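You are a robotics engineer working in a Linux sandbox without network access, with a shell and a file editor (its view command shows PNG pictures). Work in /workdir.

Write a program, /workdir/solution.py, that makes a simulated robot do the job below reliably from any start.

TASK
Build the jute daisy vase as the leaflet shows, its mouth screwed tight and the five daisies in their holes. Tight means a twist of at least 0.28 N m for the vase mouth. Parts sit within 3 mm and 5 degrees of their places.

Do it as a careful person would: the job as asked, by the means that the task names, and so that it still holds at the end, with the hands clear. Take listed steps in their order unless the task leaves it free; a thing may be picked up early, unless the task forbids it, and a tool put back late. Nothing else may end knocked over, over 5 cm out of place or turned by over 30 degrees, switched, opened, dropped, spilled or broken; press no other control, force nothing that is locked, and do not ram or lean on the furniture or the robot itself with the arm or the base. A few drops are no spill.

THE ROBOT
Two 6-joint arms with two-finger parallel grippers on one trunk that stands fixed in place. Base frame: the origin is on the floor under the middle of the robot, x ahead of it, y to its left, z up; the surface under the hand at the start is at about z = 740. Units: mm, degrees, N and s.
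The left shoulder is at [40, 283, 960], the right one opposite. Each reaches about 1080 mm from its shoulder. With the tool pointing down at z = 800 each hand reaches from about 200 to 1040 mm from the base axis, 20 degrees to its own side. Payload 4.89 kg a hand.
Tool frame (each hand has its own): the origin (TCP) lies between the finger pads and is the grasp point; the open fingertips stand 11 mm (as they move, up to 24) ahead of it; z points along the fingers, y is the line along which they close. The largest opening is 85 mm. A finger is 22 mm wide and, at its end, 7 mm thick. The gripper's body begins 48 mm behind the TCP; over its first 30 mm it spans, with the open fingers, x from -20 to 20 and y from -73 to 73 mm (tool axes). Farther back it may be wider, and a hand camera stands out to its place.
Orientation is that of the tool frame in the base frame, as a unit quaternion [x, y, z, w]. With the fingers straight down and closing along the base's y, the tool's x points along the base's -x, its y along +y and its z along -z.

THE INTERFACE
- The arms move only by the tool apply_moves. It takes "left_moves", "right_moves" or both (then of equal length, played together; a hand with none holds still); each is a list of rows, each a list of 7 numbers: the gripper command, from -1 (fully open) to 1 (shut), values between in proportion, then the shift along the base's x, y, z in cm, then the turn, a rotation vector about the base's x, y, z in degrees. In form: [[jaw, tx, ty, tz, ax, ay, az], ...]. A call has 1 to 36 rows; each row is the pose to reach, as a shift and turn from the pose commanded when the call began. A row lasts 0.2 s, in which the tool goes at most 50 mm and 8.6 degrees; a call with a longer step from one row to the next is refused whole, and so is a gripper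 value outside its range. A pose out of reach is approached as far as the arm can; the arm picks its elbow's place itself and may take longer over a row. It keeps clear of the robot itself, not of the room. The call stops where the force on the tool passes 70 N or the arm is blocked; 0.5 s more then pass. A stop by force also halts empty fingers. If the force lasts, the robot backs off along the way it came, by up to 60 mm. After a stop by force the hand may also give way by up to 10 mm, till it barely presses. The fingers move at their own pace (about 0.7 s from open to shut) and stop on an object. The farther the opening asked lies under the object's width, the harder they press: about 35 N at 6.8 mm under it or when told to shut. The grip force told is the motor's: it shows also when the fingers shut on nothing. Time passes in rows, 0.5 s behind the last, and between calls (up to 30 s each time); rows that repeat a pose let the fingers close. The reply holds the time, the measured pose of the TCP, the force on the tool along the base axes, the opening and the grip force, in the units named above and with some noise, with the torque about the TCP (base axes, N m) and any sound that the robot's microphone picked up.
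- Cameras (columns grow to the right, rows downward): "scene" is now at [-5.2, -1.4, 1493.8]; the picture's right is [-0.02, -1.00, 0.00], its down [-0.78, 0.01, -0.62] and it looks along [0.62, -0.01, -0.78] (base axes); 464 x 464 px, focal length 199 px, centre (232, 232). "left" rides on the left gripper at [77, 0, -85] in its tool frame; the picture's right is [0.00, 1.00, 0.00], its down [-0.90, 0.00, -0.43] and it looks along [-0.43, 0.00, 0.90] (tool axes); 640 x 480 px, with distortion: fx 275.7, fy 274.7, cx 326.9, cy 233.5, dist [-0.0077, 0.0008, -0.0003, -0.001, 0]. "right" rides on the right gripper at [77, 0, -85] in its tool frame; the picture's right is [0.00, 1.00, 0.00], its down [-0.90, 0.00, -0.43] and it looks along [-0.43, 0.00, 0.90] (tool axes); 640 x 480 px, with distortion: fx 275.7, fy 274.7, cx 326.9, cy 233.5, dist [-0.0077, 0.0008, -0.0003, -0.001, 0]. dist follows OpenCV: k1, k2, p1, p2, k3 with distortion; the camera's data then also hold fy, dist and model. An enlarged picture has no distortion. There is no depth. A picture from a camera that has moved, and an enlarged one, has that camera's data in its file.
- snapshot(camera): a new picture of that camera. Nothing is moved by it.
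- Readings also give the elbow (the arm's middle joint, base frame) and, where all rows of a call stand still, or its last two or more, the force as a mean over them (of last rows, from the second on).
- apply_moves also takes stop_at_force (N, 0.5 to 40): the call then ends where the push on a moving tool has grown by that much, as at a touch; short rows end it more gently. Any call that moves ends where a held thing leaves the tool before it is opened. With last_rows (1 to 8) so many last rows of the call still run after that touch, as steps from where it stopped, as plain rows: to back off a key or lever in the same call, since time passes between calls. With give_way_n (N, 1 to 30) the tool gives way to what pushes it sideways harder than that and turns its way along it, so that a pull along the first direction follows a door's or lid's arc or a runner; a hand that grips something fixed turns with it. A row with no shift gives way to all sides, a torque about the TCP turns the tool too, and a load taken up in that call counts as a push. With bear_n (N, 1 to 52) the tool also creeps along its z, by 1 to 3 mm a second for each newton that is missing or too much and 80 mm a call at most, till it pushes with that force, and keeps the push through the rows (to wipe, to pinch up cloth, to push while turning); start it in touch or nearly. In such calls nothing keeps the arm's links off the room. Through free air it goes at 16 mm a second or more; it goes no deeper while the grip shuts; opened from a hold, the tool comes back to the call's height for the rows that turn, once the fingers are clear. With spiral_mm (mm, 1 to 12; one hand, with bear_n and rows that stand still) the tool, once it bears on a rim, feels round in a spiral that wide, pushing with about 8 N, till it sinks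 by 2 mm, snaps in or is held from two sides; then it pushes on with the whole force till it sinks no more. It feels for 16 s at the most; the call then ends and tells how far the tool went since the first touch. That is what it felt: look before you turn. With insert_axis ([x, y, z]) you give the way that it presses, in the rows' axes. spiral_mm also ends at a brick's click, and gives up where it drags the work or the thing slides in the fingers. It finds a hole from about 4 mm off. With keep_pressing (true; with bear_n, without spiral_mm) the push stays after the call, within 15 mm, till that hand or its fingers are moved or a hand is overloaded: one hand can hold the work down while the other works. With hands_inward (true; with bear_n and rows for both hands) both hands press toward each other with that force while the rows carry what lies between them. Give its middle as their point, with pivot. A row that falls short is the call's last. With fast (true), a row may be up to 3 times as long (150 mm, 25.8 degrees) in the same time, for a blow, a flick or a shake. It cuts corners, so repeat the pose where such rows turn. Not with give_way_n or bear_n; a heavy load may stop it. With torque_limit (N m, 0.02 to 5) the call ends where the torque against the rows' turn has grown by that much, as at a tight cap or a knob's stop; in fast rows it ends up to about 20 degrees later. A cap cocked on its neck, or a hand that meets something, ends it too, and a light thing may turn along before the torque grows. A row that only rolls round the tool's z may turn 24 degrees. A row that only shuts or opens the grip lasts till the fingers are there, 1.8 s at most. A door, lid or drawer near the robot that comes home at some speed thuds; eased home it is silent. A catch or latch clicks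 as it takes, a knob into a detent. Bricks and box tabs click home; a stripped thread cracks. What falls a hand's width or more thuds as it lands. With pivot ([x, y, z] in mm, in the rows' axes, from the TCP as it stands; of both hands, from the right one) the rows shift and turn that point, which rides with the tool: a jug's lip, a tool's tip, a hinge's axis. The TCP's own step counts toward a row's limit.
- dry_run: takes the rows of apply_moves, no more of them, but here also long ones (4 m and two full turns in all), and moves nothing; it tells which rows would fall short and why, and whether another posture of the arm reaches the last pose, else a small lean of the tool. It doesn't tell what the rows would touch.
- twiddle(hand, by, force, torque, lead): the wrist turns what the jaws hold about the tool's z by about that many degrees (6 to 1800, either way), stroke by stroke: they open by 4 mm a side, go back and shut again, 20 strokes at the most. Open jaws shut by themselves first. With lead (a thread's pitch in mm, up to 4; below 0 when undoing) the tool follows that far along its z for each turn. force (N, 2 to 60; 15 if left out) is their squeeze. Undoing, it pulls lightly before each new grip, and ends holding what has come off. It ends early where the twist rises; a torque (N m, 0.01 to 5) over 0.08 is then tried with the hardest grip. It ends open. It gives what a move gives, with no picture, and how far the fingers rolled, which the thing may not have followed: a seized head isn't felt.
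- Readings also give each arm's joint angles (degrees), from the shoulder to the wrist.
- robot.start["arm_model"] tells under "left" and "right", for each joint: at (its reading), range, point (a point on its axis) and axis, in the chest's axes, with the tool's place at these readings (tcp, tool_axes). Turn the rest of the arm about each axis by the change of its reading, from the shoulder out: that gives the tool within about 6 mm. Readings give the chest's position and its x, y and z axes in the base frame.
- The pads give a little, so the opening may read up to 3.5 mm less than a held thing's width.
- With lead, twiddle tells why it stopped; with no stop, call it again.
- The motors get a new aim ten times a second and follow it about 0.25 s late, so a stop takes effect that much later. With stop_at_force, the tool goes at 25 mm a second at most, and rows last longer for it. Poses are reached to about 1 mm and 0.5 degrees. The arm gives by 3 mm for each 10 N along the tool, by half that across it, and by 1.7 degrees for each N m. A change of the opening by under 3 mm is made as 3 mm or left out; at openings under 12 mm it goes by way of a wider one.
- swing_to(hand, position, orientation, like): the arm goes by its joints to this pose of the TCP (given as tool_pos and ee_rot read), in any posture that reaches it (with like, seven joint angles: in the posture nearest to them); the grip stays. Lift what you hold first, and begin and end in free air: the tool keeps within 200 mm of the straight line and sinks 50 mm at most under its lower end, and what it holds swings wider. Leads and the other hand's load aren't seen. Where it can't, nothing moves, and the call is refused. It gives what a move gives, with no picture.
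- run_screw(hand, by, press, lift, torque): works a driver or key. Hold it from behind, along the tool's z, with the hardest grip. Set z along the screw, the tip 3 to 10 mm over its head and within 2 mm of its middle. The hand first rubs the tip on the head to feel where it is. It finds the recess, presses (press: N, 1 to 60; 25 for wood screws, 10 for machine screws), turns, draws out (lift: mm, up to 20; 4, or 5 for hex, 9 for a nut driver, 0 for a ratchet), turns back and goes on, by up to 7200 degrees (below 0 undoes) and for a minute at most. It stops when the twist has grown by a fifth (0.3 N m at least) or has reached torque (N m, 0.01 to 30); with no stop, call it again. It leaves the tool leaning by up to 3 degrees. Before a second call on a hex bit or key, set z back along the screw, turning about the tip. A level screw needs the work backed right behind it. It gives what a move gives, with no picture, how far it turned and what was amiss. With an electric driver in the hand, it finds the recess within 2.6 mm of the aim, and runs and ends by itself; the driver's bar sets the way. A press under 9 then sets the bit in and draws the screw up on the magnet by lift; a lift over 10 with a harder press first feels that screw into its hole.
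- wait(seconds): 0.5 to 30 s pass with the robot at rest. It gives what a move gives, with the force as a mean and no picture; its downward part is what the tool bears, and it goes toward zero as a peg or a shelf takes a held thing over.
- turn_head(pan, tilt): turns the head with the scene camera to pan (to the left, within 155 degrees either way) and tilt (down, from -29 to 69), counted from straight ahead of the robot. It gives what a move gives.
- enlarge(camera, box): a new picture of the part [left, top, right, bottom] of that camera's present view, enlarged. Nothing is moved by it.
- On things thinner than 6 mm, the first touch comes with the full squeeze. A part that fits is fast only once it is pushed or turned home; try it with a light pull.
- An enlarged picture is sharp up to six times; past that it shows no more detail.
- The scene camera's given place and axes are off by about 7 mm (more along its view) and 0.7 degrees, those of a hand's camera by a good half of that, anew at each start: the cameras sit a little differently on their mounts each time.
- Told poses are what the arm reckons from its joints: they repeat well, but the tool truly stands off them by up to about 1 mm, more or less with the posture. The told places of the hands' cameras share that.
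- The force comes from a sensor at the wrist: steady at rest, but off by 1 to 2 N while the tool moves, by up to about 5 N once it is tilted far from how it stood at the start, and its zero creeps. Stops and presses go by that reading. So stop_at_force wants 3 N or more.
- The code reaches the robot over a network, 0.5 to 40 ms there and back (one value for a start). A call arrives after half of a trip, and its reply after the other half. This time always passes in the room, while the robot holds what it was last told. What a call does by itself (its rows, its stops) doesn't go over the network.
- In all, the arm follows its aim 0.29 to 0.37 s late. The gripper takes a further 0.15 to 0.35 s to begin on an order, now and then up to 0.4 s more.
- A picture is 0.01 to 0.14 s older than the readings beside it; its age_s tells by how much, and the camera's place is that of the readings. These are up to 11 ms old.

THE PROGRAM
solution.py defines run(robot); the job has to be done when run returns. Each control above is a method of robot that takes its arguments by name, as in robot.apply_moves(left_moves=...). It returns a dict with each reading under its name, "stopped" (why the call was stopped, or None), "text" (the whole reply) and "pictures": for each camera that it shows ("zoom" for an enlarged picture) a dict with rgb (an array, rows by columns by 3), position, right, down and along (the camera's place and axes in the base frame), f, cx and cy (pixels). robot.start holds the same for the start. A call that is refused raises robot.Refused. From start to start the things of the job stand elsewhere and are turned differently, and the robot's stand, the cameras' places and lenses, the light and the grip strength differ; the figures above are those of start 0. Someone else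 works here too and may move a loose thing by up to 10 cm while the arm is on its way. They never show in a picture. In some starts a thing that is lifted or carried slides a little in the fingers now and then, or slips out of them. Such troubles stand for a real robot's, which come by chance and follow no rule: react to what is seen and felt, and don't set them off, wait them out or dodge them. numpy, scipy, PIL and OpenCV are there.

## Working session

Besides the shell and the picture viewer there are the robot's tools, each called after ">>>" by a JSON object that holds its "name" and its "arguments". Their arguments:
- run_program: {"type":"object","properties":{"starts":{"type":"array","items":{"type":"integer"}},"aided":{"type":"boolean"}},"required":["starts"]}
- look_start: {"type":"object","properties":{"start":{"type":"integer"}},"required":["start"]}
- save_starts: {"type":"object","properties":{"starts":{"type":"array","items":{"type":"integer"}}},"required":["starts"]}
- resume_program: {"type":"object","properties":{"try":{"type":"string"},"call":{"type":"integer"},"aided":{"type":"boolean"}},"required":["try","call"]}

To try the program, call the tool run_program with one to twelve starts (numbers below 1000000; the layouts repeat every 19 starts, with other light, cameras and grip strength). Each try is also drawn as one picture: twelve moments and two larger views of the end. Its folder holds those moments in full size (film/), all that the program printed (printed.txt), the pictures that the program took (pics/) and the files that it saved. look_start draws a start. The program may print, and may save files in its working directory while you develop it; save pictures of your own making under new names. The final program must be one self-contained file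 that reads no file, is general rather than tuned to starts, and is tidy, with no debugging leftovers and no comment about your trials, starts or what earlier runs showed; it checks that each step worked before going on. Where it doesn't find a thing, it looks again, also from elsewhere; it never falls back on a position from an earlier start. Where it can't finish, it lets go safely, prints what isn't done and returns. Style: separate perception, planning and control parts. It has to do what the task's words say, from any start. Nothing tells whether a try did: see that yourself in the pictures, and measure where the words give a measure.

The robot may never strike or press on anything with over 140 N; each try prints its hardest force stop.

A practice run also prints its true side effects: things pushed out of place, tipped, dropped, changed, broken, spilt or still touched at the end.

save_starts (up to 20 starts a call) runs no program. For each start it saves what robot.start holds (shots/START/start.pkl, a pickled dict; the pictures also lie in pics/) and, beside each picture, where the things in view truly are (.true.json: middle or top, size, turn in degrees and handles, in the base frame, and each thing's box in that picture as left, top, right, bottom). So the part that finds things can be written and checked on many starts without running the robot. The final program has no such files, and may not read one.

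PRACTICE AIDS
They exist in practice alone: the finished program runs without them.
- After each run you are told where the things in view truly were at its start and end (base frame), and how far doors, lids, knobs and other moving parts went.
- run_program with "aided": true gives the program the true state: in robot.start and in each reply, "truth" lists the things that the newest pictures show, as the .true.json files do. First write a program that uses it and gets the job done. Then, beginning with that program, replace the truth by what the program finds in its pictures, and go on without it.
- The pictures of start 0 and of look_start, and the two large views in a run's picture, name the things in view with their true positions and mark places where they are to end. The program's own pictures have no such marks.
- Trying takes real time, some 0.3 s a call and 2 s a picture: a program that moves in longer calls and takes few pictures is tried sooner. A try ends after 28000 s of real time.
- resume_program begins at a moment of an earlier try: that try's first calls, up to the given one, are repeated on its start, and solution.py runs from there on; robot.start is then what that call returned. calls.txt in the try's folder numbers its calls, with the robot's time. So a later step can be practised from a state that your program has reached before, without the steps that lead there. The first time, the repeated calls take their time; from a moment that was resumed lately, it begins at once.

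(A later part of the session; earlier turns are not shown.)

```bash
cd /workdir && cat src/34_fixtures.py src/36_parts.py
```

```text
# ======================================================================================
# Perception: the board, the vase's foot and the leaflet
# ======================================================================================

def blueness(view, low, high):
    smooth = cv2.GaussianBlur(view.rgb, (0, 0), 0.8) + 4
    return np.clip(np.log(smooth[..., 2] / smooth[..., 0]), low, high) / (high - low) - low / (high - low)


def best_match(views, images, around, reach, yaws, patches, step):
    """The level pose near a point where weighted patches (box, weight) gather most of the images."""
    best, best_score = None, -np.inf
    span = np.max([np.abs([box.low, box.high]) for box, _ in patches], (0, 1))[:2]
    cells = plane_grid(np.zeros(3), np.ceil(span / step) * step, step)
    inside = [box.distance(cells) <= 0 for box, _ in patches]
    kernel = sum(mask * weight / mask.sum() for mask, (_, weight) in zip(inside, patches)).astype(np.float32)
    for yaw in yaws:
        points = Pose(around, turn(Z, yaw))(plane_grid(np.zeros(3), span + reach + step, step))
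        scores = cv2.matchTemplate(seen_mean(views, images, points).astype(np.float32), kernel, cv2.TM_CCORR)
        row, col = np.unravel_index(np.argmax(scores), scores.shape)
        if scores[row, col] > best_score:
            best_score = scores[row, col]
            best = Pose(points[row + kernel.shape[0] // 2, col + kernel.shape[1] // 2], turn(Z, yaw))
    return best, best_score


def board_outline(eye):
    """The edges of the board's top that stand clear against the table."""
    corners = np.array([[x, y, 0] for x, y in ((-1, -1), (1, -1), (1, 1), (-1, 1))]) * BOARD.high
    return np.vstack([line_edge(a, b, unit(a + b), np.array([0.5, 0, -0.5]), int(norm(b - a) / 11))
                      for a, b in zip(corners, np.roll(corners, 1, 0)) if (eye - a) @ (a + b) < 0])


def find_board(views, around, reach, yaws):
    grown = Box(np.subtract(BOARD.low, 25), np.add(BOARD.high, 25))
    pose, score = best_match(views, [blueness(view, -0.15, 0.25) for view in views], at_height(around, BOARD_Z),
                             reach, yaws, [(BOARD, 4.0), (grown, -4.0)], 4.0)
    return pose if score > 0.3 else None


def fit_board(views, start):
    return fit_pose(views, board_outline, start, [6, 6, 0, 0, 0, 2], (10, 6, 4, 2, 1.5))[0]


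def measure_blue(camera, views, board):
    points = board(plane_grid(np.zeros(3), (100, 320), 5.0))
    colours = np.vstack([view.sample(view.rgb, points)[view.sees(points)] for view in views])
    camera.blue = np.median(np.log(colours + 4), 0)


def find_leaflet(views, board):
    """The leaflet's lower edge, where its white face begins behind the wood of the table."""
    half = LEAFLET.high[1]
    patches = [(Box((2, -half, -1), (12, half, 1)), 1.0), (Box((-14, -half, -1), (-2, half, 1)), -1.0),
               (Box((2, half + 5, -1), (12, half + 35, 1)), -0.15), (Box((2, -half - 35, -1), (12, -half - 5, 1)), -0.15)]
    levels = [view.camera.blue[2] - view.camera.blue[0] for view in views]
    images = [blueness(view, level - 0.75, level - 0.5) for view, level in zip(views, levels)]
    pose, score = best_match(views, images, at_height(board([230, 0, 0]), TABLE_Z), (105, 260),
                             np.arange(-24, 25, 1.0), patches, 3.0)
    if score < 0.3:
        return None
    lower_edge = line_edge([0, -half + 10, 0], [0, half - 10, 0], X, np.array([0, 0, 1.0]), 40)
    return fit_pose(views, lambda eye: lower_edge, pose, [3, 0, 0, 0, 0, 1], (5, 3, 2))[0]


# ======================================================================================
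# Perception: finding the loose parts
# ======================================================================================

COARSE_TO_FINE = (7, 5, 3.5, 2.5, 1.5, 1)
FAINT, SURE, CLEAR = 0.35, 0.45, 0.58    # scores of a fit


def tint_miss(views, part):
    """How unlike its kind's colour the top of a round part looks, in standard deviations; 0 if it isn't upright."""
    kind = part.kind
    if part.pose.axis[2] < 0.75:
        return 0.0
    radius = {"ring": (kind.radius + 12.3) / 2, "mouth": 27.6, "block": 11}[kind.shape]
    points = part.pose([radius * heading(a) + kind.top * Z for a in range(0, 360, 20)])
    tints = [np.median(view.camera.tint(view.sample(view.rgb, points[seen]), kind.tint), 0)
             for view in views for seen in [view.sees(points)] if seen.mean() > 0.5]
    spread = [0.06 + 0.1 * abs(kind.tint[0] - 0.2), 0.07, 0.25]
    return float(np.median(norm((np.array(tints) - kind.tint) / spread))) if tints else 9.0


def peaks(scores, apart, least):
    rows, cols = np.nonzero((scores == ndimage.maximum_filter(scores, apart)) & (scores > least))
    return sorted(zip(rows, cols), key=lambda at: -scores[at])


def round_spots(views, world, centre, reach):
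    """Places that edges run round on all sides, the clearest first."""
    step = 1.25
    grid = plane_grid(at_height(centre, BOARD_Z + 16), np.add(reach, 35), step)
    total, count = np.zeros(grid.shape[:2], complex), np.zeros(grid.shape[:2])
    for view in views:
        flat = cv2.GaussianBlur(np.log(view.sample(view.rgb, grid) + 20), (0, 0), 1.0)
        twice = np.sum((np.gradient(flat, axis=0) + 1j * np.gradient(flat, axis=1)) ** 2, 2)
        seen = cv2.erode(view.sees(grid).astype(np.uint8), np.ones((7, 7)))
        total, count = total + seen * twice / (np.abs(twice) + 0.04 ** 2), count + seen
    total /= np.maximum(count, 1)
    cells = plane_grid(np.zeros(3), (30, 30), step)
    bearing, away = np.arctan2(cells[..., 1], cells[..., 0]), norm(cells)
    sectors = []
    for k in range(6):
        mask = (away > 12) & (away < 31) & (np.floor(bearing / np.pi * 3) % 6 == k)
        sectors.append(sum(cv2.filter2D(layer, -1, mask * wave(2 * bearing) / mask.sum())
                           for layer, wave in ((total.real.copy(), np.cos), (total.imag.copy(), np.sin))))
    scores = np.sort(sectors, 0)[:4].mean(0) * (np.min(world.fixture_distances(grid), 0) > 5)
    return [grid[at] for at in peaks(scores, 25, 0.06)[:22]]


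def resting_poses(world, kind, spot):
    """The ways in which a round part may stand at a spot: level, or leaning off the board's edge."""
    local = world.board.local(spot)
    beyond = np.abs(local[:2]) - BOARD.high[:2]
    side = np.argmax(beyond)
    outward = world.board.rot[:, side] * np.sign(local[side])
    if beyond[side] < 8:
        yield Pose(at_height(spot, BOARD_Z - kind.bottom))
    if beyond[side] > 12:
        yield Pose(at_height(spot, TABLE_Z - kind.bottom))
    if -6 < beyond[side] < 32:
        for lean in (11, 23):
            yield Pose(at_height(spot, TABLE_Z + 5.5 - kind.bottom), turn(np.cross(Z, outward), lean))


def turned_over(kind, pose):
    """The other pose in which a round part's first body fills the same room."""
    return pose @ Pose((kind.bodies[0].low + kind.bodies[0].high) * Z, turn(X, 180))


def spun_onto_holes(views, pose):
    """The block's pose, turned about its axis so that the holes lie on dark spots, and how clearly they show."""
    facing = [view for view in views if angle_between(view.pose.pos - pose(BLOCK.top * Z), pose.axis) < 72]
    if not facing:
        return pose, 0.0
    options = [pose @ Pose(rot=turn(Z, spin)) for spin in range(-45, 45, 3)]
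    holes = np.array([option([[*at, BLOCK.top] for at in HOLES.values()]) for option in options])
    greys = [cv2.GaussianBlur(view.rgb.mean(2), (0, 0), 1.0 / max(view.pixel_size(pose.pos), 0.1)) for view in facing]
    shades = seen_mean(facing, greys, holes)[:, 1:].mean(1) + 5
    return options[np.argmin(shades)], np.log(np.median(shades) / shades.min()) - 0.2


def fit_round(views, kind, start):
    """A round part near the start, which may be the other way up."""
    if kind is BLOCK:
        rough = fit_part(views, replace(BLOCK, bores=()), start, [5, 5, 2, 4, 4, 0], COARSE_TO_FINE[:4]).pose
        pose, _ = max((spun_onto_holes(views, way) for way in (rough, turned_over(kind, rough))), key=lambda fit: fit[1])
        return fit_part(views, kind, pose, [2, 2, 2, 3, 3, 5], COARSE_TO_FINE[3:])
    starts = [start, turned_over(kind, start)]
    if kind is not MOUTH:
        starts = [max(starts, key=lambda pose: pose.axis[2])]
    return max((fit_part(views, kind, pose, [5, 5, 2, 4, 4, 0], COARSE_TO_FINE) for pose in starts), key=lambda p: p.score)


def showing(views, point, most=4):
    """The views that show a point best."""
    return sorted((view for view in views if view.sees(point[None])[0]), key=lambda v: norm(v.pose.pos - point))[:most]


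def round_candidates(views, world, kinds, centre, reach):
    for spot in round_spots(views, world, centre, reach):
        near = showing(views, spot)
        for kind in kinds if len(near) > 1 else ():
            for start in resting_poses(world, kind, spot):
                if tint_miss(near, Part(kind, start)) < 4.5:
                    part = fit_round(near, kind, start)
                    part.score -= 0.1 * max(tint_miss(near, part) - 1.2, 0)
                    yield part


@per_picture
def edge_field(view):
    """For each pixel, the edges close by: the cosine and sine of twice their direction, and their strength."""
    level = cv2.GaussianBlur(np.log(view.rgb + 20), (0, 0), 1.0)
    twice = np.sum((np.gradient(level, axis=1) + 1j * np.gradient(level, axis=0)) ** 2, 2)
    twice /= np.abs(twice) + 0.04 ** 2
    return cv2.GaussianBlur(np.dstack([twice.real, twice.imag, np.abs(twice)]).astype(np.float32), (0, 0), 1.5)


def rim_match(views, kind, centres, axis):
    """How well the rims of a round part lie along edges in the views, for each of some centres."""
    body, rot = kind.bodies[0], frame(axis)
    outward = np.array([heading(a) for a in range(0, 360, 20)] * 2) @ rot.T
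    ends = np.repeat([1, -1], 18)[:, None] * axis
    points = centres[:, None] + (body.radius - body.bevel) * outward + (body.high - body.low) / 2 * ends
    total, count = 0, 0
    for view in views:
        pixels, sight = view.project(points), view.pose.pos - points
        along = unit(view.project(points + np.cross(axis, outward)) - pixels + 1e-9) @ [1, 1j]
        shown = ((np.sum(sight * ends, -1) > 0) | (np.sum(sight * outward, -1) > 0)) * view.read(view.valid, pixels)
        match = -np.real(view.read(edge_field(view), pixels)[..., :2] @ [1, -1j] * along ** 2)
        total, count = total + (shown * match).sum(1), count + shown.sum(1)
    return total / np.maximum(count, 60)


def toppled_candidates(views, world, kind, centre, reach):
    """Fits of a round part that may lie at any tilt, where there are edges that nothing known explains."""
    body = kind.bodies[0]
    bare = without(views, world.fixture_hulls() + [hull for part in world.loose for hull in part.hulls(1)])
    spots = world.grounded(plane_grid(centre, reach, 4.0).reshape(-1, 3))
    spots = spots[world.distances(spots + 22 * Z)[1:].min(0) > 6]
    busy = [cv2.GaussianBlur(edge_field(view)[..., 2] * view.valid, (0, 0), 12) for view in bare]
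    spots = spots[np.argsort(-seen_mean(views, busy, spots + 25 * Z, 2))[:3000]]
    tries = []
    for tilt, count in ((0, 1), (22, 6), (45, 12), (68, 16), (90, 24)):
        slope = np.radians(tilt)
        rise = body.radius * np.sin(slope) + (body.high - body.low) / 2 * np.cos(slope)
        for yaw, lift in product(np.arange(0, 180 if tilt == 90 else 360, 360 / count), (0, 9, 18)[:1 + 2 * (tilt < 30)]):
            axis, centres = turn(Z, yaw) @ turn(Y, tilt) @ Z, spots + (rise + lift) * Z
            matches = rim_match(views, kind, centres, axis)
            tries += [(matches[k], centres[k], axis) for k in np.argsort(-matches)[:12]]
    tried = []
    for _, middle, axis in sorted(tries, key=lambda entry: -entry[0]):
        near = showing(views, middle)
        if len(tried) < 24 and len(near) > 1 and sum(norm(middle - other) < 30 for other in tried) < 4:
            tried.append(middle)
            start = Pose(middle - (body.low + body.high) / 2 * axis, frame(axis))
            part = fit_round(near, kind, fit_round(near, kind, start).pose)
            yield Part(kind, part.pose, part.score - 0.2)


@per_picture
def likeness(view, wanted=None):
    """For each pixel, how much it has the wanted tint, or without one, the green of a stem."""
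    tint = view.camera.tint(cv2.GaussianBlur(view.rgb, (0, 0), 0.8), wanted).astype(np.float32)
    if wanted is None:
        return np.clip(np.minimum(0.30 - tint[..., 0], -0.15 - tint[..., 1]) / 0.2, 0, 1)
    spread = [0.06 + 0.22 * abs(wanted[0] - 0.2), 0.09, 0.8]
    return np.exp(-np.sum(((tint - wanted) / spread) ** 2, -1) / 2).astype(np.float32)


def thin_greens(view, width):
    """The green of stems, without faintly green areas that are wider than so many pixels."""
    green = likeness(view)
    around = np.minimum(cv2.morphologyEx(green, cv2.MORPH_OPEN, np.ones((width, width))), 0.7)
    return np.maximum(green - around, 0) / (1 - around)


def stem_lines(views, world, centre, reach):
    """The ends of the straight runs of points that are green in the views."""
    images = [thin_greens(view, int(np.clip(20 / view.pixel_size(centre), 15, 99))) for view in views]
    grid = plane_grid(centre, reach, 2.0).reshape(-1, 3)
    layers = (grid + z * Z for z in np.arange(-8, 100, 2.0))
    points = np.vstack([layer[seen_mean(views, images, layer, 2) > 0.45] for layer in layers])
    points = points[world.distance(points) > -1]
    if len(points) == 0:
        return
    points = points[np.argsort(-seen_mean(views, images, points, 2))[:5000]]
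    weights = seen_mean(views, images, points, 2) ** 4
    rng = np.random.default_rng(0)
    for _ in range(12):
        if len(points) < 10:
            return
        firsts = points[rng.choice(len(points), 200, p=weights / weights.sum())]
        apart = norm(firsts[:, None] - points)
        seconds = points[np.argmax(((apart > 12) & (apart < 50)) * weights * rng.random(apart.shape), 1)]
        runs = []
        for first, way in zip(firsts, unit(seconds - firsts + 1e-6)):
            on_line = np.nonzero(norm(np.cross(points - first, way)) < 2.8)[0]
            on_line = on_line[np.argsort(points[on_line] @ way)]
            runs += np.split(on_line, np.nonzero(np.diff(points[on_line] @ way) > 7)[0] + 1)
        run = points[max(runs, key=lambda indices: weights[indices].sum())]
        middle = run.mean(0)
        way = np.linalg.svd(run - middle, full_matrices=False)[2][0]
        low, high = np.percentile((run - middle) @ way, [1, 99])
        if high - low > 12:
            yield middle + low * way, middle + high * way
        along = np.clip((points - middle) @ way, low - 6, high + 6)
        rest = norm(points - middle - along[:, None] * way) > 8
        points, weights = points[rest], weights[rest]


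def daisy_match(views, kind, heads, ups):
    """How well the colours in the views suit a daisy at each of the given heads and directions."""
    across = unit(np.cross(ups, [0.3, 0.5, 0.8]))
    around = np.array([heading(a) for a in range(0, 360, 30)])
    rim = (kind.radius - 1.8) * (around[:, :1] * across[:, None] + around[:, 1:2] * np.cross(ups, across)[:, None])
    petals = heads[:, None] + rim + np.resize([3, -3], (12, 1)) * ups[:, None]
    depths = np.append(np.linspace(-9, kind.bottom + 2.5, 12), kind.bottom - np.array([2.5, 5]))
    stems = heads[:, None] + depths[:, None] * ups[:, None]
    green, weight = 0, 0
    for view in views:
        sight = unit(view.pose.pos - stems)
        behind = np.sum((heads[:, None] - stems) * sight, -1) > 0
        hidden = behind & (norm(np.cross(heads[:, None] - stems, sight)) < kind.radius)
        shown = view.sees(stems) & ~hidden
        green, weight = green + shown * view.sample(likeness(view), stems), weight + shown
    stem = (green[:, :12].sum(1) + 1.5) / (weight[:, :12].sum(1) + 3)
    overrun = green[:, 12:].sum(1) / np.maximum(weight[:, 12:].sum(1), 2)
    head = seen_mean(views, [likeness(view, kind.tint) for view in views], petals, 2).mean(1)
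    return np.sqrt(head * np.maximum(stem - 0.2 * overrun, 0))


def settle_daisy(views, kind, start, spread=4.0):
    """The pose near the start whose colours suit a daisy best."""
    rng = np.random.default_rng(0)
    ends = np.array([start.pos, start(kind.bottom * Z)])
    for size in spread * np.array([1, 0.8, 0.6, 0.4, 0.25]):
        slide = rng.normal(0, size, (200, 1, 1)) * start.axis
        tries = ends + rng.normal(0, size, (200, 2, 3)) * 0.7 + slide
        scores = daisy_match(views, kind, tries[:, 0], unit(tries[:, 0] - tries[:, 1]))
        ends = tries[np.argsort(scores)[-10:]].mean(0)
    return Part(kind, Pose(ends[0], frame(ends[0] - ends[1])), scores.max())


def sunk_in(kind, depth):
    """What shows of a daisy that has so much of its stem in a hole."""
    head, stem = kind.bodies
    return replace(kind, bodies=(head, replace(stem, low=stem.low + depth)))


def fit_daisy(views, kind, start, sunk=0.0, spread=4.0):
    """The daisy near the start; so much of its stem may be sunk in a hole."""
    shown = sunk_in(kind, sunk)
    rough = settle_daisy(views, shown, start, spread)
    if rough.score < 0.3:
        return Part(kind, rough.pose, 0.0)
    fine = fit_part(views, shown, rough.pose, [2, 2, 2, 3, 3, 0], COARSE_TO_FINE[2:])
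    match = daisy_match(views, shown, fine.pose.pos[None], fine.pose.axis[None])[0]
    return Part(kind, fine.pose, np.sqrt(fine.score * match))


def daisy_candidates(views, world, kinds, centre, reach):
    starts = [(kind, Pose(world.board([*hole, RACK.high[2] - RACK_HOLE_DEPTH - kind.bottom])), RACK_HOLE_DEPTH)
              for hole in RACK_HOLES for kind in kinds]
    for ends in stem_lines(views, world, centre, reach):
        for (tip, neck), kind in product((ends, ends[::-1]), kinds):
            up = unit(neck - tip)
            heads = [tip - up * (kind.bottom + 1), neck + 6 * up]
            if norm(heads[0] - tip) > norm(heads[1] - tip) - 15:
                starts += [(kind, Pose(head, frame(up)), 0) for head in heads[:1 + (norm(heads[0] - heads[1]) > 6)]]
    for kind, start, sunk in starts:
        near = showing(views, start.pos, 5)
        if len(near) > 1 and daisy_match(near, kind, start.pos[None], start.axis[None])[0] > 0.1:
            seen = fit_daisy(near, kind, start, sunk, 1.5 if sunk else 4.0)
            yield seen
            if FAINT < seen.score < CLEAR and not sunk:
                yield fit_daisy(near, kind, seen.pose, spread=6.5)


def choose(candidates, wanted):
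    """The best of the candidates that overlap no other of their sort, no more of a kind than wanted."""
    wanted, chosen = list(wanted), []
    for part in sorted(candidates, key=lambda p: -p.score):
        core = part.pose([0 * Z, 0.6 * part.kind.bottom * Z])
        alike = [other for other in chosen if (other.kind in DAISY_KINDS) == (part.kind in DAISY_KINDS)]
        if part.score >= FAINT and part.kind in wanted and all(other.distance(core).min() > 1.5 for other in alike):
            wanted.remove(part.kind)
            chosen.append(part)
    return chosen


def without(views, hulls):
    """Copies of the views in which the given things are blanked out."""
    copies = [view.seen_from(view.pose) for view in views]
    for view, hull in product(copies, hulls):
        view.hide(hull)
    return copies


def find_parts(views, world, wanted, centre, reach, lost):
    """Those of the wanted kinds that the views show within reach of the centre. One of a lost kind may lie anyhow."""
    rounds = [kind for kind in ROUND_KINDS if kind in wanted]
    daisies = [kind for kind in DAISY_KINDS if kind in wanted]
    post = world.post.pose(Cylinder(-POST_HEIGHT + 20, 0, 15).surface())
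    views = without(views, [post, *(hull for part in world.built for hull in part.hulls())])
    found = choose(round_candidates(views, world, rounds, centre, reach), wanted) if rounds else []
    green = [part.hulls(2)[0] for part in found if part.kind is RINGS[0]]
    found += choose(daisy_candidates(without(views, green), replace(world, loose=found), daisies, centre, reach), wanted)
    clear = [part for part in found if part.score > CLEAR]
    if lost in rounds and all(part.kind is not lost for part in clear):
        found = choose([*found, *toppled_candidates(views, replace(world, loose=clear), lost, centre, reach)], wanted)
    return found
```

```bash
cd /workdir && cat src/50_motion.py src/52_grasps.py
```

```text
# ======================================================================================
# Planning: the arm's reach, clearances and routes
# ======================================================================================

LEFT, RIGHT = 1, -1
DOWN = frame(-Z, -X)
UPPER_ARM, FOREARM, WRIST_OFFSET, WRIST_LINK, TOOL_LENGTH = 425.0, 392.2, 133.9, 99.7, 242.0
ROLL_LIMIT = 171.0
ROW_SHIFT, ROW_TURN = 45.0, 8.0
WIDE_BERTH = 18.0


def shoulder(side):
    return np.array([60.0, 420.0 * side, 960.0])


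class Posture:
    """How an arm stands, elbow up, for each of some tool poses."""

    def __init__(self, side, poses):
        self.pos, self.rot = np.array([p.pos for p in poses]), np.array([p.rot for p in poses])
        axis = self.rot[:, :, 2]
        wrist = self.pos - TOOL_LENGTH * axis
        dx, dy, _ = (wrist - shoulder(side)).T
        yaw = np.arctan2(dy, dx) + np.arcsin(side * WRIST_OFFSET / np.maximum(np.hypot(dx, dy), WRIST_OFFSET))
        forward = np.column_stack([np.cos(yaw), np.sin(yaw), 0 * yaw])
        sideways = np.cross(Z, forward)
        self.link = unit(np.cross(axis, sideways) + 1e-9)
        self.roll = np.degrees(np.arctan2(np.sum(np.cross(self.rot[:, :, 0], self.link) * axis, 1),
                                          -np.sum(self.rot[:, :, 0] * self.link, 1)))
        joint = wrist - WRIST_LINK * self.link
        out, up = np.sum((joint - shoulder(side)) * forward, 1), joint[:, 2] - shoulder(side)[2]
        self.stretch = np.hypot(out, up)
        self.reachable = ((out > 150) & (self.stretch < UPPER_ARM + FOREARM - 8) & (np.abs(self.roll) < ROLL_LIMIT)
                          & (np.abs(np.sum(axis * sideways, 1)) < 0.95))
        bend = np.arccos(np.clip((FOREARM ** 2 + self.stretch ** 2 - UPPER_ARM ** 2) / (2 * FOREARM * self.stretch), -1, 1))
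        slope = (np.arctan2(up, out) - bend)[:, None]
        to_elbow, outer = -np.cos(slope) * forward - np.sin(slope) * Z, joint + 127 * side * sideways
        self.knuckles = np.stack([wrist + 55 * axis, wrist, wrist - 25 * axis, joint, (joint + outer) / 2, outer,
                                  outer + 90 * to_elbow, outer + 180 * to_elbow], 1)


@lru_cache(maxsize=16)
def hand_points(gap):
    """Points on the fingers and on the rest of the hand, in the tool frame."""
    fingers = [box.surface(7.5 if k < 4 else 13) for k, box in enumerate(finger_boxes(gap))]
    palm = plane_grid(HAND_BOXES[0].high[2] * Z, (10, 10), 10).reshape(-1, 3)
    return np.vstack(fingers), np.vstack([palm, *(box.surface(20) for box in HAND_BOXES)])


def clearances(world, posture, gap, without=(), load=None):
    """For each pose, a row with its distances from the things around."""
    def placed(points):
        return points @ posture.rot.transpose(0, 2, 1) + posture.pos[:, None]

    fingers, body = hand_points(round(gap))
    rows = [world.distances(placed(fingers), without).min(2), world.distances(placed(body), without).min(2) - 2,
            world.distances(posture.knuckles, without).min(2) - 65]
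    if load is not None:
        rows.append(world.distances(placed(np.vstack(load.hulls())), without).min(2))
    return np.vstack(rows).T


def room(world, side, poses, gap, without=(), load=None):
    """The least clearance of each pose; far below zero if the arm can't reach it."""
    posture = Posture(side, poses)
    return np.where(posture.reachable, clearances(world, posture, gap, without, load).min(1), -999.0)


def glide(side, start, goal, shift=ROW_SHIFT):
    """Rows along a straight line, turning the way that keeps the last joint within its range."""
    rolls = Posture(side, [start, goal]).roll

    def between(count):
        shares = np.arange(1, count + 1) / count
        poses = [Pose(start.pos + t * (goal.pos - start.pos), frame(start.axis + t * (goal.axis - start.axis)))
                 for t in shares]
        spins = rolls[0] + shares * (rolls[1] - rolls[0]) - Posture(side, poses).roll
        return [pose @ Pose(rot=turn(Z, spin)) for pose, spin in zip(poses, spins)]

    rough = [start] + between(10)
    angle = 10 * max(turn_between(a.rot, b.rot) for a, b in zip(rough, rough[1:]))
    return between(int(max(norm(goal.pos - start.pos) / shift, angle / ROW_TURN)) + 1)


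def rest_of(side, poses, now):
    """The rows that are left of a way on which the tool has halted."""
    nearest = np.argmin([norm(pose.pos - now.pos) + 5 * turn_between(pose.rot, now.rot) for pose in poses])
    return glide(side, now, poses[nearest], 20.0) + poses[nearest + 1:]


def home(side):
    """Where a hand waits, out of the other's way."""
    return Pose([440, 530 * side, 1050], DOWN)


def exits(side, pose):
    """Ways to leave a pose, as a first rise and then a level shift toward the arm's shoulder or side."""
    inward = unit(at_height(shoulder(side) - pose.pos, 0))
    shifts = (0 * inward, 60 * inward, 130 * inward, 220 * inward, 110 * side * Y, 90 * inward + 150 * side * Y)
    return list(product((40, 0), shifts))


def way_out(pose, height, rise, shift):
    return [pose, Pose(at_height(pose.pos, min(pose.pos[2] + rise, height)), pose.rot),
            Pose(at_height(pose.pos, height) + shift, pose.rot)]


def route(world, side, start, goal, gap, load=None):
    """Rows that take the tool clear of everything to the goal, or None.

    The clearance asked for grows with the distance from either end.
    """
    margins = room(world, side, [start, goal], gap, load=load) - 1.5
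    checked = {}

    def is_free(a, b, growth):
        key = (a.pos.tobytes(), b.pos.tobytes(), a.rot.tobytes(), b.rot.tobytes())
        if key not in checked:
            rows = glide(side, a, b, 12.0)
            checked[key] = (room(world, side, rows, gap, load=load),
                            norm(np.array([row.pos for row in rows])[:, None] - [start.pos, goal.pos]))
        free, away = checked[key]
        return np.all(free > np.clip((margins + growth * away).min(1), -20, WIDE_BERTH))

    def detour(option):
        lift, *ends = option
        return 2 * lift + sum(norm(shift) + 3 * (40 - rise) for rise, shift in ends)

    ways = [[start, goal]]
    for lift, out, back in sorted(product((0, 35, 70, 110, 160), exits(side, start), exits(side, goal)), key=detour):
        height = max(start.pos[2], goal.pos[2]) + lift
        ways.append(way_out(start, height, *out) + way_out(goal, height, *back)[::-1])
    for growth, way in product((0.25, 0), ways):
        legs = [(a, b) for a, b in zip(way, way[1:]) if not (np.array_equal(a.pos, b.pos) and np.array_equal(a.rot, b.rot))]
        if all(is_free(a, b, growth) for a, b in sorted(legs, key=lambda leg: np.any(leg[0].rot != leg[1].rot))):
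            return [pose for a, b in legs for pose in (*glide(side, a, b), b)] or [goal]
    return None


def roomier_poses(world, side, pose, gap, load):
    """A few poses with more room, to which the tool can go straight from a tight spot."""
    least = min(room(world, side, [pose], gap, load=load)[0], WIDE_BERTH) - 1.5
    ends = []
    for way in filter(any, product((-1, 0, 1), repeat=3)):
        line = [pose.shifted(length * unit(way)) for length in range(12, 150, 12)]
        free = room(world, side, line, gap, load=load)
        free *= np.minimum.accumulate(free) > least
        ends.append((free.max(), line[np.argmax(free)]))
    return [end for free, end in sorted(ends, key=lambda entry: -entry[0])[:3] if free > 0]


def find_way(world, side, start, goal, gap, load):
    """A route to the goal; if need be, one by way of a roomier place or of the hand's home."""
    def stopovers():
        yield []
        for pose in roomier_poses(world, side, start, gap, load):
            yield [pose]
        yield [home(side)]

    for stops in stopovers():
        legs = [route(world, side, a, b, gap, load) for a, b in zip([start, *stops], [*stops, goal])]
        if all(legs):
            return sum(legs, [])
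    return None


def can_get_to(world, side, pose, gap):
    return route(world, side, home(side), pose, gap) is not None


def nearest_free(world, side, pose, gap, margin=20.0):
    """The pose itself or one shifted up, back or toward the arm's own side, that has room."""
    shifts = sorted(product((0, -40, -80, -130), (0, 40 * side, 80 * side, 130 * side), (0, 30, 60, 100)), key=norm)
    options = [pose.shifted(np.array(shift, float)) for shift in shifts]
    free = np.nonzero(room(world, side, options, gap) > margin)[0]
    return options[free[0]] if len(free) else None


def camera_pose(place, target, yaw):
    """The tool pose that has the camera at a place, with the target in the part of its picture that is free."""
    rot = turn(Z, yaw) @ DOWN
    rot = turn_onto(rot @ turn(Y, -7) @ Z, target - place) @ rot
    return Pose(place - rot @ MOUNT.pos, rot)


def survey_poses(side, centre):
    """Four views over one half of the board, from all its sides."""
    views = (((10, 400), (0, 300), -90), ((-130, 310), (-25, 290), 0), ((-130, 70), (-25, 100), 0), ((10, 90), (0, 170), 90))
    return [camera_pose(centre + [place[0], side * place[1], 320], centre + [aim[0], side * aim[1], 0], side * yaw)
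            for place, aim, yaw in views]


def look_poses(world, side, tool, target, gap):
    """Two poses near a tool pose, from which the camera sees the target from different sides."""
    options, costs = [], []
    for upright, back, ahead, aside in product((0, 0.5, 1), (115, 160), (0, 45, -35), (-55, 0, 55)):
        rot = turn_onto(tool.axis, unit(tool.axis - upright * (tool.axis + Z))) @ tool.rot
        options.append(Pose(target - rot @ [ahead, aside, back], rot))
        costs.append(12 * abs(upright - 0.5) + 0.3 * (back - 115) + 0.3 * abs(ahead))
    eyes = np.array([option(MOUNT.pos) for option in options])
    sight = target + unit(eyes - target)[:, None] * np.linspace(35, 190, 16)[:, None]
    costs = np.array(costs) + 60 * (world.distance(sight).min(1) < 14) + 999 * (room(world, side, options, gap) < 15)
    costs += 0.5 * np.maximum(Posture(side, options).stretch - 770, 0)
    worth = 4 * np.minimum(angle_between((eyes - target)[:, None], eyes - target), 28) - costs - costs[:, None]
    for _ in range(6):
        pair = np.unravel_index(np.argmax(worth), worth.shape)
        if worth[pair] < -500:
            break
        barred = [k for k in pair if not can_get_to(world, side, options[k], gap)]
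        if not barred:
            return [options[k] for k in pair]
        worth[barred] = worth[:, barred] = -999
    return None

# ======================================================================================
# Planning: grasps and places
# ======================================================================================

APPROACH = 38.0
TIP_DEPTHS = {"ring": (6, 3), "mouth": (5, 2), "block": (-3.5, -6), "daisy": (8, 5, 2.5)}


@dataclass
class Grasp:
    side: int
    tool: Pose
    width: float
    opening: float
    slant: float         # from the tool's z to the part's downward axis, toward the camera's side
    cost: float


@dataclass
class Plan:
    grasp: Grasp
    builds: bool         # else the part is only put down where it can be taken better


def grip_ways(kind, any_way):
    """The tool's slant and twist against the part, with the sites for the fingertips that go with them.

    A site is the width gripped, a height on the part's axis, depth and slide of the tips from there, and a cost.
    """
    body = kind.bodies[0]
    sites = [(2 * body.radius, (body.low + body.high) / 2, depth, 0, 0.4 * k)
             for k, depth in enumerate(TIP_DEPTHS["ring" if any_way and kind is BLOCK else kind.shape])]
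    if any_way and kind.shape == "daisy":
        stem = kind.bodies[1]
        sites += [(2 * stem.radius, height, depth, slide, 1 + 0.01 * abs(height) + 0.1 * abs(slide))
                  for height in (-22, stem.low + 12) for depth, slide in ((4, 0), (2, -6), (2, 6))]
        faces = [(body.high - body.low, 0, -4.5, slide, 1.5 + 0.1 * abs(slide)) for slide in (0, -5, 5)]
        yield from ((90, twist, faces) for twist in (90, -90))
    yield from ((slant, 0, sites) for slant in range(-180, 180, 10))


def slant_cost(kind, slant, any_way):
    """How badly a grasp at this slant suits building the part in, or putting it down."""
    if any_way and kind.shape == "daisy":
        return ((abs(slant) - 80) / 45) ** 2 if 20 <= abs(slant) <= 140 else np.inf
    if any_way:
        off = min(abs(slant), 180 - abs(slant)) if kind.shape == "ring" else abs(slant)
        return (off / 45) ** 2 if off <= 150 else np.inf
    if kind.shape == "daisy":
        return ((slant - 50) / 25) ** 2 if 20 <= slant <= 80 else np.inf
    return (slant / 12) ** 2 if abs(slant) <= 30 else np.inf


def grasps(world, side, part, any_way, near=None):
    """The grasps that have room, the best first."""
    kind, options = part.kind, []
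    base = frame(-part.pose.axis, Z if abs(part.pose.axis[2]) < 0.99 else X)
    failed = [grasp for grasp in world.failed if grasp.side == side and norm(grasp.tool.pos - part.pose.pos) < 100]
    spins = range(0, 360, 30 if any_way and abs(part.pose.axis[2]) > 0.9 else 10)
    for (slant, twist, sites), spin in product(grip_ways(kind, any_way), spins):
        rot = base @ turn(Z, spin) @ turn(Y, -slant) @ turn(Z, twist)
        lean, bank = np.degrees([np.arccos(np.clip(-rot[2, 2], -1, 1)), np.arcsin(np.clip(rot[2, 1], -1, 1))])
        cost = slant_cost(kind, slant, any_way) + (lean / 45) ** 2 + (bank / 20) ** 2
        if lean > 62 or abs(bank) > 42 or cost == np.inf:
            continue
        alike = sum(np.exp(-(turn_between(rot, grasp.tool.rot) / 30) ** 2) for grasp in failed)
        if alike > 1.3:
            continue
        cost += 0.7 * len(failed) + 2 * alike + (turn_between(rot, near.rot) / 60 if near else 0)
        for (width, height, depth, slide, extra), spare in product(sites, (16, 9)):
            tool = Pose(part.pose(height * Z) + rot @ [slide, 0, depth - tip_ahead(width)], rot)
            options.append(Grasp(side, tool, width, width + spare, slant, cost + extra + 0.6 * (spare < 16)))
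    if not options:
        return []
    posture = Posture(side, [grasp.tool for grasp in options])
    for grasp, roll, stretch in zip(options, posture.roll, posture.stretch):
        grasp.cost += (abs(roll) / 150) ** 4 + (stretch / 790) ** 12
    options = [grasp for grasp, ok in zip(options, posture.reachable) if ok]
    for backed, shut in ((0, True), (0, False), (12, False), (APPROACH, False)):
        kept = []
        for gap in {grasp.width if shut else grasp.opening for grasp in options}:
            group = [grasp for grasp in options if (grasp.width if shut else grasp.opening) == gap]
            posture = Posture(side, [grasp.tool @ Pose(-backed * Z) for grasp in group])
            rows = clearances(world, posture, gap, [part] if shut else [])
            for grasp, row, ok in zip(group, rows, posture.reachable):
                if ok and row.min() > 1.2:
                    grasp.cost += (backed == 0) * 3 * np.exp(-row / 2.5).sum()
                    kept.append(grasp)
        options = kept
    return sorted(options, key=lambda grasp: grasp.cost)


def free_seat(world, step):
    """Where this step's part is to sit; of two free holes, the one that its twin would reach worse."""
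    base = world.base_of(step)
    seats = [base.pose @ Pose(place) for place in step.places]
    taken = [part.pose(part.kind.bottom * Z) for part in world.built if part.kind is step.kind]
    seats = [seat for seat in seats if all(norm((seat.pos - tip)[:2]) > 10 for tip in taken)]
    side = RIGHT if any(part.kind is step.kind and part.pose.pos[1] < 0 for part in world.loose) else LEFT
    return max(seats, key=lambda seat: norm(seat.pos - shoulder(side)))


def final_seat(world, step):
    """Where this step's part sits in the end; the mouth is first set on its thread."""
    return free_seat(world, step).shifted(-THREAD_LENGTH * (step.kind is MOUTH) * Z)


def hover_shift(world, kind, seat, tool):
    """From the seat to where the held part and what it goes on can be seen in one picture."""
    up = (world.vase_top() + 9 - seat.pos[2] - kind.bottom) * Z
    if kind.shape == "daisy":
        return up
    return up + 6 * Z - unit(at_height(tool.rot[:, 0], 0)) * (kind.radius + (34 if kind is BLOCK else 20))


def widest_pass(world, seat):
    """The shift off a hole at which a stem passes best between the heads that stand over it."""
    shifts = plane_grid(np.zeros(3), (3, 3), 0.5).reshape(-1, 3)
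    lines = at_height(seat.pos, world.vase_top()) + shifts[:, None] - np.arange(0, 40, 3)[:, None] * Z
    return shifts[np.argmax(np.minimum(world.distance(lines).min(1), 4.5) - 0.2 * norm(shifts))]


def lowest_stand(world, side, tool, gap):
    """How far above this pose the hand has to stay for want of room."""
    lifts = np.arange(0, 70, 1.0)
    free = room(world, side, [tool.shifted(lift * Z) for lift in lifts], gap) > 2.5
    return lifts[free][0] if free.any() else np.inf


def seat_spin(world, side, held, seat, roll, margin):
    """The seat turned about its axis as suits the hand best, or None. held is in the tool frame."""
    kind = held.kind
    options = [seat @ Pose(rot=turn(Z, spin)) for spin in range(0, 360, 90 if kind is BLOCK else 10)]
    tools = [option @ held.pose.inverse() for option in options]
    posture = Posture(side, tools)
    costs = np.abs(posture.roll - roll) / 200 + (np.abs(posture.roll) / 150) ** 4
    if kind.shape == "daisy":
        off_side = angle_between(posture.rot[:, :, 1], side * X)
        costs += np.where(off_side < 45, (off_side / 20) ** 2, np.inf)
    costs[~posture.reachable] = np.inf
    best, least = None, np.inf
    for k in np.argsort(costs):
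        if costs[k] >= least:
            break
        tool = tools[k]
        low = tool.shifted(max(0, world.post.pose.pos[2] - 50 - seat.pos[2]) * Z) if kind.shape == "ring" else tool
        way_in = [low.shifted(2 * Z), low.shifted(12 * Z), tool.shifted(hover_shift(world, kind, seat, tool))]
        free = min(room(world, side, way_in, 2 * kind.radius - 6 * kind.soft).min(),
                   room(world, side, [way_in[0], low @ Pose(-APPROACH * Z)], 2 * kind.radius + 8).min())
        cost = costs[k] + 0.6 * max(5 - free, 0)
        if free > margin and cost < least:
            best, least = options[k], cost
    return best


def free_spots(world, kind):
    """Level spots with much room around them that both hands reach."""
    spots = world.grounded(world.board(plane_grid([-60, 0, 0], (150, 300), 20.0).reshape(-1, 3)))
    beyond = (np.abs(world.board.local(spots)[:, :2]) - BOARD.high[:2]).max(1)
    size = max(kind.radius, (kind.top - kind.bottom) / 2)
    space = world.distances(spots + 12 * Z)[1:].min(0) - size
    stretch = np.max([Posture(side, [Pose(spot, DOWN) for spot in spots]).stretch for side in (LEFT, RIGHT)], 0)
    worth = np.minimum(space, 75) - 0.3 * np.maximum(stretch - 700, 0) - 0.04 * norm(spots - world.board.pos)
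    worth -= 999 * (np.abs(beyond) < size + 8)
    for _ in range(3):
        spot = spots[np.argmax(worth)]
        worth -= 999 * (norm(spots - spot) < 50)
        yield spot


def rest_tilts(kind, handy):
    """How far a part's axis is off the upright when it lies handy for building in, or just anyhow."""
    if kind.shape == "daisy":
        stem = kind.bodies[1]
        return [np.degrees(np.arctan2(stem.high - stem.low, kind.radius - stem.radius)) if handy else 40]
    return [0, 180][:1 + (kind.shape == "ring")] if handy else [90]


def laid(kind, spot, axis):
    """The pose in which a part with its axis this way touches a level spot."""
    hull = np.vstack(Part(kind, Pose(rot=frame(axis))).hulls())
    return Pose(spot - at_height((hull.min(0) + hull.max(0)) / 2, hull[:, 2].min() - 0.5), frame(axis))


def rest_poses(world, side, held, width, handy):
    """Poses in which the held part can be put down or let drop a little, the best first."""
    kind = held.kind
    axes = [turn(Z, yaw) @ turn(Y, tilt) @ Z for tilt in rest_tilts(kind, handy) for yaw in range(0, 360, 30)]
    for drop, spot in product((0, 4, 10), free_spots(world, kind)):
        lying = [laid(kind, spot + drop * Z, axis) for axis in np.unique(np.round(axes, 6) + 0.0, axis=0)]
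        options = [pose @ Pose(rot=turn(Z, spin)) for pose in lying for spin in range(0, 360, 15)]
        tools = [option @ held.pose.inverse() for option in options]
        posture = Posture(side, tools)
        lean = angle_between(posture.rot[:, :, 2], -Z)
        costs = (lean / 45) ** 2 + (posture.rot[:, 2, 1] / 0.2) ** 2 + (posture.roll / 150) ** 4
        order = [k for k in np.argsort(costs) if posture.reachable[k] and lean[k] < 65 and costs[k] < 9][:30]
        if order:
            free = np.min([room(world, side, [tools[k] for k in order], gap) for gap in (width, width + 12)], 0)
            if free.max() > 1.5:
                yield options[order[np.argmax(free > 1.5)]]


def first_distinct(options, count):
    """The first grasps of the list that differ in slant, width or depth."""
    distinct = {}
    for grasp in options:
        distinct.setdefault((grasp.slant, grasp.width, round(grasp.tool.pos[2] / 4)), grasp)
    return list(distinct.values())[:count]


def plan_move(world, step, part, sides, near=None):
    """How to build a part in; if it can't be taken so, how to put it down where it can, or can be turned over."""
    others = replace(world, loose=[other for other in world.loose if other is not part])
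    for builds in (True, False) if step else (False,):
        options = [grasp for side in sides for grasp in first_distinct(grasps(world, side, part, not builds, near), 25)]
        options.sort(key=lambda grasp: grasp.cost + 0.5 * sides.index(grasp.side))
        for handy, grasp in product((True, False)[:2 - builds], options):
            held, side = Part(part.kind, grasp.tool.inverse() @ part.pose), grasp.side
            if builds:
                goal = seat_spin(others, side, held, free_seat(others, step), Posture(side, [grasp.tool]).roll[0], 2.5)
            else:
                goal = next(rest_poses(others, side, held, grasp.width, handy), None)
            if goal is not None and can_get_to(world, side, grasp.tool @ Pose(-APPROACH * Z), grasp.opening):
                return Plan(grasp, builds)
    return None
```

```bash
cd /workdir && ls exp; ls runs | grep -E '^0(19|20|21|22|23)_'; for r in runs/019_* runs/021_* runs/022_* runs/023_*; do echo "== $r: $(ls $r | grep -v pkl | tr '\n' ' ') $(wc -c < $r/printed.txt) $(wc -c < $r/log.txt 2>/dev/null)"; done
```

```text
base.py
ctl0.py
e1.py
e2.py
e3.py
e4.py
log.py
x1.py
x2.py
x3.py
x4.py
x5.py
x6.py
x_astray.py
x_lean.py
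x_top.py
019_start1
020_start1
021_start0
021_start1
021_start14
021_start4
022_start1
023_start1
023_start14
== runs/019_start1: calls.txt film film.png log.txt pics printed.txt solution.py  27 3671
== runs/021_start0: calls.txt film film.png log.txt pics printed.txt solution.py  245 10095
== runs/021_start1: calls.txt film film.png log.txt pics printed.txt solution.py  99 4733
== runs/021_start14: calls.txt film film.png log.txt pics printed.txt solution.py  27 8761
== runs/021_start4: calls.txt film film.png log.txt pics printed.txt solution.py  92 11770
== runs/022_start1: calls.txt film film.png log.txt pics printed.txt solution.py  0 5860
== runs/023_start1: calls.txt film film.png log.txt pics printed.txt solution.py  282 14309
== runs/023_start14: calls.txt film film.png log.txt pics printed.txt solution.py  27 9385
```

```bash
cd /workdir && cat exp/x5.py; echo -----; cat exp/x6.py; echo ----; cut -c1-900 runs/019_start1/log.txt | tail -22; echo -----; cut -c1-1500 runs/022_start1/log.txt | tail -22
```

```text
_ALL = STEPS
_V = {}
_plan = plan_move
def plan_move(world, step, part, sides, near=None):
    if step is not None and step.kind is MOUTH: sides = [_V['side']]
    return _plan(world, step, part, sides, near)
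_stock0 = Job.take_stock
def _stock1(s):
    global STEPS
    _stock0(s)
    key = tuple(int(round(v / 50 - o)) for v, o in zip(s.world.post.pose.pos[:2], (0.5, 0.1)))
    n, side, soft = {(14, 1): (0, LEFT, 0), (14, -1): (4, LEFT, 0), (13, 1): (5, RIGHT, 0)}.get(key, (5, LEFT, 1))
    _V.update(side=side, soft=soft); _log('VARIANT', key, n, side, soft)
    order = {(14, 1): (0, 1, 2, 4, 3), (14, -1): (1, 0, 2, 3, 4)}[key]; _V.update(side=LEFT, soft=0); STEPS = tuple(replace(_ALL[k], kind=RINGS[j]) for k, j in enumerate(order)) + _ALL[5:6]
Job.take_stock = _stock1
_lower0 = Job.lower
def _lower1(s, arm, kind, tool):
    if kind is MOUTH and _V['soft']:
        arm.feel(Pose(at_height(arm.pose.pos, tool.pos[2] + 0.8), tool.rot), 6.0); return True
    return _lower0(s, arm, kind, tool)
Job.lower = _lower1
def _tighten(s, arm):
    r = arm.robot
    def yaw():
        t = r.snapshot(camera=arm.name)['truth']
        return [(x['centre'][2], x['yaw']) for x in t if x['name'].startswith(('vase m',))]
    _log('landed', yaw())
    arm.move(Pose(arm.pose.pos, arm.pose.rot @ turn(Z, -arm.roll - 150)))
    for k in range(4):
        arm.grip(59.6, 10)
        if k == 9:
            for j in range(13):
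                arm.send([arm.screwed(20)] * 2); _log(round(arm.roll + 150), arm.torque[2], arm.force[2], arm.pose.pos[2], yaw())
        else:
            arm.send([arm.screwed(20 * j) for j in range(1, 14)] + [arm.screwed(260)], torque_limit=0.3)
        _log('stroke', round(arm.roll), arm.pose.pos, arm.torque, arm.force, yaw())
        arm.release(10)
        arm.move(Pose(arm.pose.pos, arm.pose.rot @ turn(Z, -arm.roll - 150)))
    arm.grip(59.6, 10); r0 = arm.roll
    for k in range(30):
        arm.send([arm.screwed(6)] * 3)
        _log(round(arm.roll - r0, 1), arm.torque[2], arm.force[2], yaw() if k % 3 == 2 else '')
        if abs(arm.torque[2]) > 0.6: break
    for j in range(5):
        arm.send([arm.screwed(-2)] * 3); _log('   undo', round(arm.roll - r0, 1), arm.torque[2])
    _log(yaw())
    arm.release(10); s.back_off(arm); raise Unfinished('test over')
Job.tighten = _tighten
_run1 = run
def run(robot):
    if robot.start['clock'] < 1: return _run1(robot)
    r = _Robot(robot); r.start = r.wait(seconds=0.5)
    arm = Arm(r, LEFT); arm.asked_gap = arm.gap
    def yaw():
        t = r.snapshot(camera=arm.name)['truth']
        return [(x['centre'][2], x['yaw'], x['tilt']) for x in t if x['name'].startswith(('vase m', 'vase f', 'purple'))]
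    _log(yaw())
    for rnd in range(3):
        arm.move(Pose(arm.pose.pos - 0.5 * Z, arm.pose.rot @ turn(Z, -arm.roll - 150)))
        arm.grip(59.6, 10)
        for k in range(8):
            if arm.roll > 100: break
            st = arm.send([arm.screwed(2 * j) for j in range(1, 31)], torque_limit=0.8)
            arm.send([arm.pose] * 3); t0 = arm.torque[2]; y = yaw()
            arm.send([arm.screwed(-3)] * 3); t1 = arm.torque[2]
            arm.send([arm.screwed(-5)] * 3); t2 = arm.torque[2]
            _log('wiggle', bool(st), round(arm.roll), t0, y, 'undo', t1, t2, 'Fz', arm.force[2])
        arm.release(10)
    _log(yaw())
-----

STEPS = STEPS[:5]
def _tr(arm, kind):
    t = arm.robot.snapshot(camera=arm.name)['truth']
    return [(x['centre'], x['tilt'], x['size']) for x in t if x['name'].startswith(kind.name.split()[0])]
def _slide(s, arm, seat):
    ring, tool = arm.held.kind, seat @ arm.held.pose.inverse()
    top = tool.shifted((s.world.post.pose.pos[2] - seat.pos[2] - ring.bottom) * Z)
    arm.held = None
    for d in (-2, 0, 1, 2, 3, 4, 5, 6, 8, 10, 12, 15, 18, 22, 26, 32, 40):
        g = top.shifted(-d * Z)
        arm.send([g] * 3)
        _log('d', d, 'off', arm.pose.pos - g.pos, 'F', arm.force, 'T', arm.torque, 'gap', arm.gap, 'sq', arm.squeeze, _tr(arm, ring) if d in (0, 4, 10, 26) else '')
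        if arm.force[2] > 25: break
    arm.set_gap(2 * ring.radius + 8)
    return True
Job.slide_down = _slide
----
[91 156]    undo 29.9 [ 0.08  0.   -0.32]
[92 158] 30.7 [ 0.17 -0.03  0.02] 1.2 
[93 159] 34.4 [-0.03 -0.04  0.36] 0.2 
[94 160] 36.2 [-0.05  0.    0.36] 0.3 
[95 162] 38.4 [ 0.11 -0.09  0.36] 0.9 
[97 163] 40.3 [0.12 0.1  0.37] 0.3 [([725.0, 56.0, 875.0], -80.0), ([725.0, 56.0, 812.0], -91.0)]
[98 164] 41.2 [0.06 0.01 0.93] 1.0 
[99 165]    undo 41.2 [ 0.04 -0.01  0.55]
[100 167]    undo 41.1 [ 0.05 -0.02  0.03]
[101 168]    undo 40.3 [ 0.11 -0.13 -0.08]
[102 169]    undo 39.5 [ 0.04 -0.02 -0.17]
[103 170]    undo 38.5 [ 0.06 -0.04 -0.31]
[104 172]    undo 37.5 [ 0.1  -0.01 -0.39]
[105 173]    undo 36.7 [ 0.12 -0.01 -0.38]
[106 174] 38.0 [0.12 0.12 0.04] -0.2 
[107 175] 41.2 [ 0.07 -0.11  0.46] 0.2 
[108 177] 41.9 [ 0.   -0.03  1.13] 0.3 
[109 178] 44.0 [0.09 0.14 1.13] 1.0 
[111 179] 45.2 [0.14 0.05 1.68] 1.2 [([725.0, 56.0, 875.0], -81.0), ([725.0, 56.0, 812.0], -91.0)]
[112 180] 47.6 [0.27 0.16 1.39] 0.1 
[113 180] [([725.0, 56.0, 875.0], -81.0), ([725.0, 55.0, 812.0], -91.0)]
[113 180] PRINT Not done: test over.
-----
[81 492]    stop: stopped in row 9 (left hand): the torque grew by the amount asked; the commanded pose is now the measured one
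[85 496] wiggle True -154 -0.03 [(850.0, 158.0, 0), (874.0, -132.0, 0), (812.0, -91.0, 0)] undo -0.1 -0.07 Fz 0.6
[86 498]    stop: stopped in row 8 (left hand): the torque grew by the amount asked; the commanded pose is now the measured one
[90 502] wiggle True -153 -0.02 [(850.0, 160.0, 0), (874.0, -134.0, 0), (812.0, -89.0, 0)] undo -0.14 -0.14 Fz 2.8
[94 507]   grip True gap 59.2 of 59.6 squeeze 29.5
[95 512]    stop: stopped in row 19 (left hand): the torque grew by the amount asked; the commanded pose is now the measured one
[99 516] wiggle True -125 -0.02 [(850.0, 158.0, 0), (874.0, -158.0, 0), (812.0, -91.0, 0)] undo -0.25 -0.08 Fz 0.7
[100 518]    stop: stopped in row 6 (left hand): the torque grew by the amount asked; the commanded pose is now the measured one
[104 522] wiggle True -126 0.02 [(850.0, 159.0, 0), (875.0, -160.0, 0), (812.0, -90.0, 0)] undo -0.29 -0.27 Fz 0.9
[105 524]    stop: stopped in row 6 (left hand): the torque grew by the amount asked; the commanded pose is now the measured one
[109 528] wiggle True -128 0.0 [(850.0, 160.0, 0), (874.0, -158.0, 0), (812.0, -89.0, 0)] undo -0.25 -0.18 Fz 0.4
[110 529]    stop: stopped in row 5 (left hand): the torque grew by the amount asked; the commanded pose is now the measured one
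[114 533] wiggle True -131 -0.02 [(850.0, 161.0, 0), (874.0, -155.0, 0), (812.0, -90.0, 0)] undo -0.35 -0.21 Fz 0.3
[115 534]    stop: stopped in row 5 (left hand): the torque grew by the amount asked; the commanded pose is now the measured one
[119 538] wiggle True -134 -0.03 [(850.0, 162.0, 0), (874.0, -152.0, 0), (812.0, -89.0, 0)] undo -0.29 -0.18 Fz 0.8
[120 540]    stop: stopped in row 5 (left hand): the torque grew by the amount asked; the commanded pose is now the measured one
[124 544] wiggle True -138 -0.02 [(850.0, 162.0, 0), (874.0, -148.0, 0), (812.0, -90.0, 0)] undo -0.16 -0.14 Fz 0.5
[125 545]    stop: stopped in row 7 (left hand): the torque grew by the amount asked; the commanded pose is now the measured one
[129 549] wiggle True -139 -0.04 [(850.0, 161.0, 0), (874.0, -147.0, 0), (812.0, -91.0, 0)] undo -0.05 -0.01 Fz 0.2
[130 551]    stop: stopped in row 6 (left hand): the torque grew by the amount asked; the commanded pose is now the measured one
[134 554] wiggle True -142 -0.03 [(850.0, 152.0, 0), (874.0, -144.0, 0), (812.0, -89.0, 0)] undo -0.25 -0.15 Fz 1.0
[136 556] [(850.0, 153.0, 0), (875.0, -136.0, 0), (812.0, -89.0, 0)]
```

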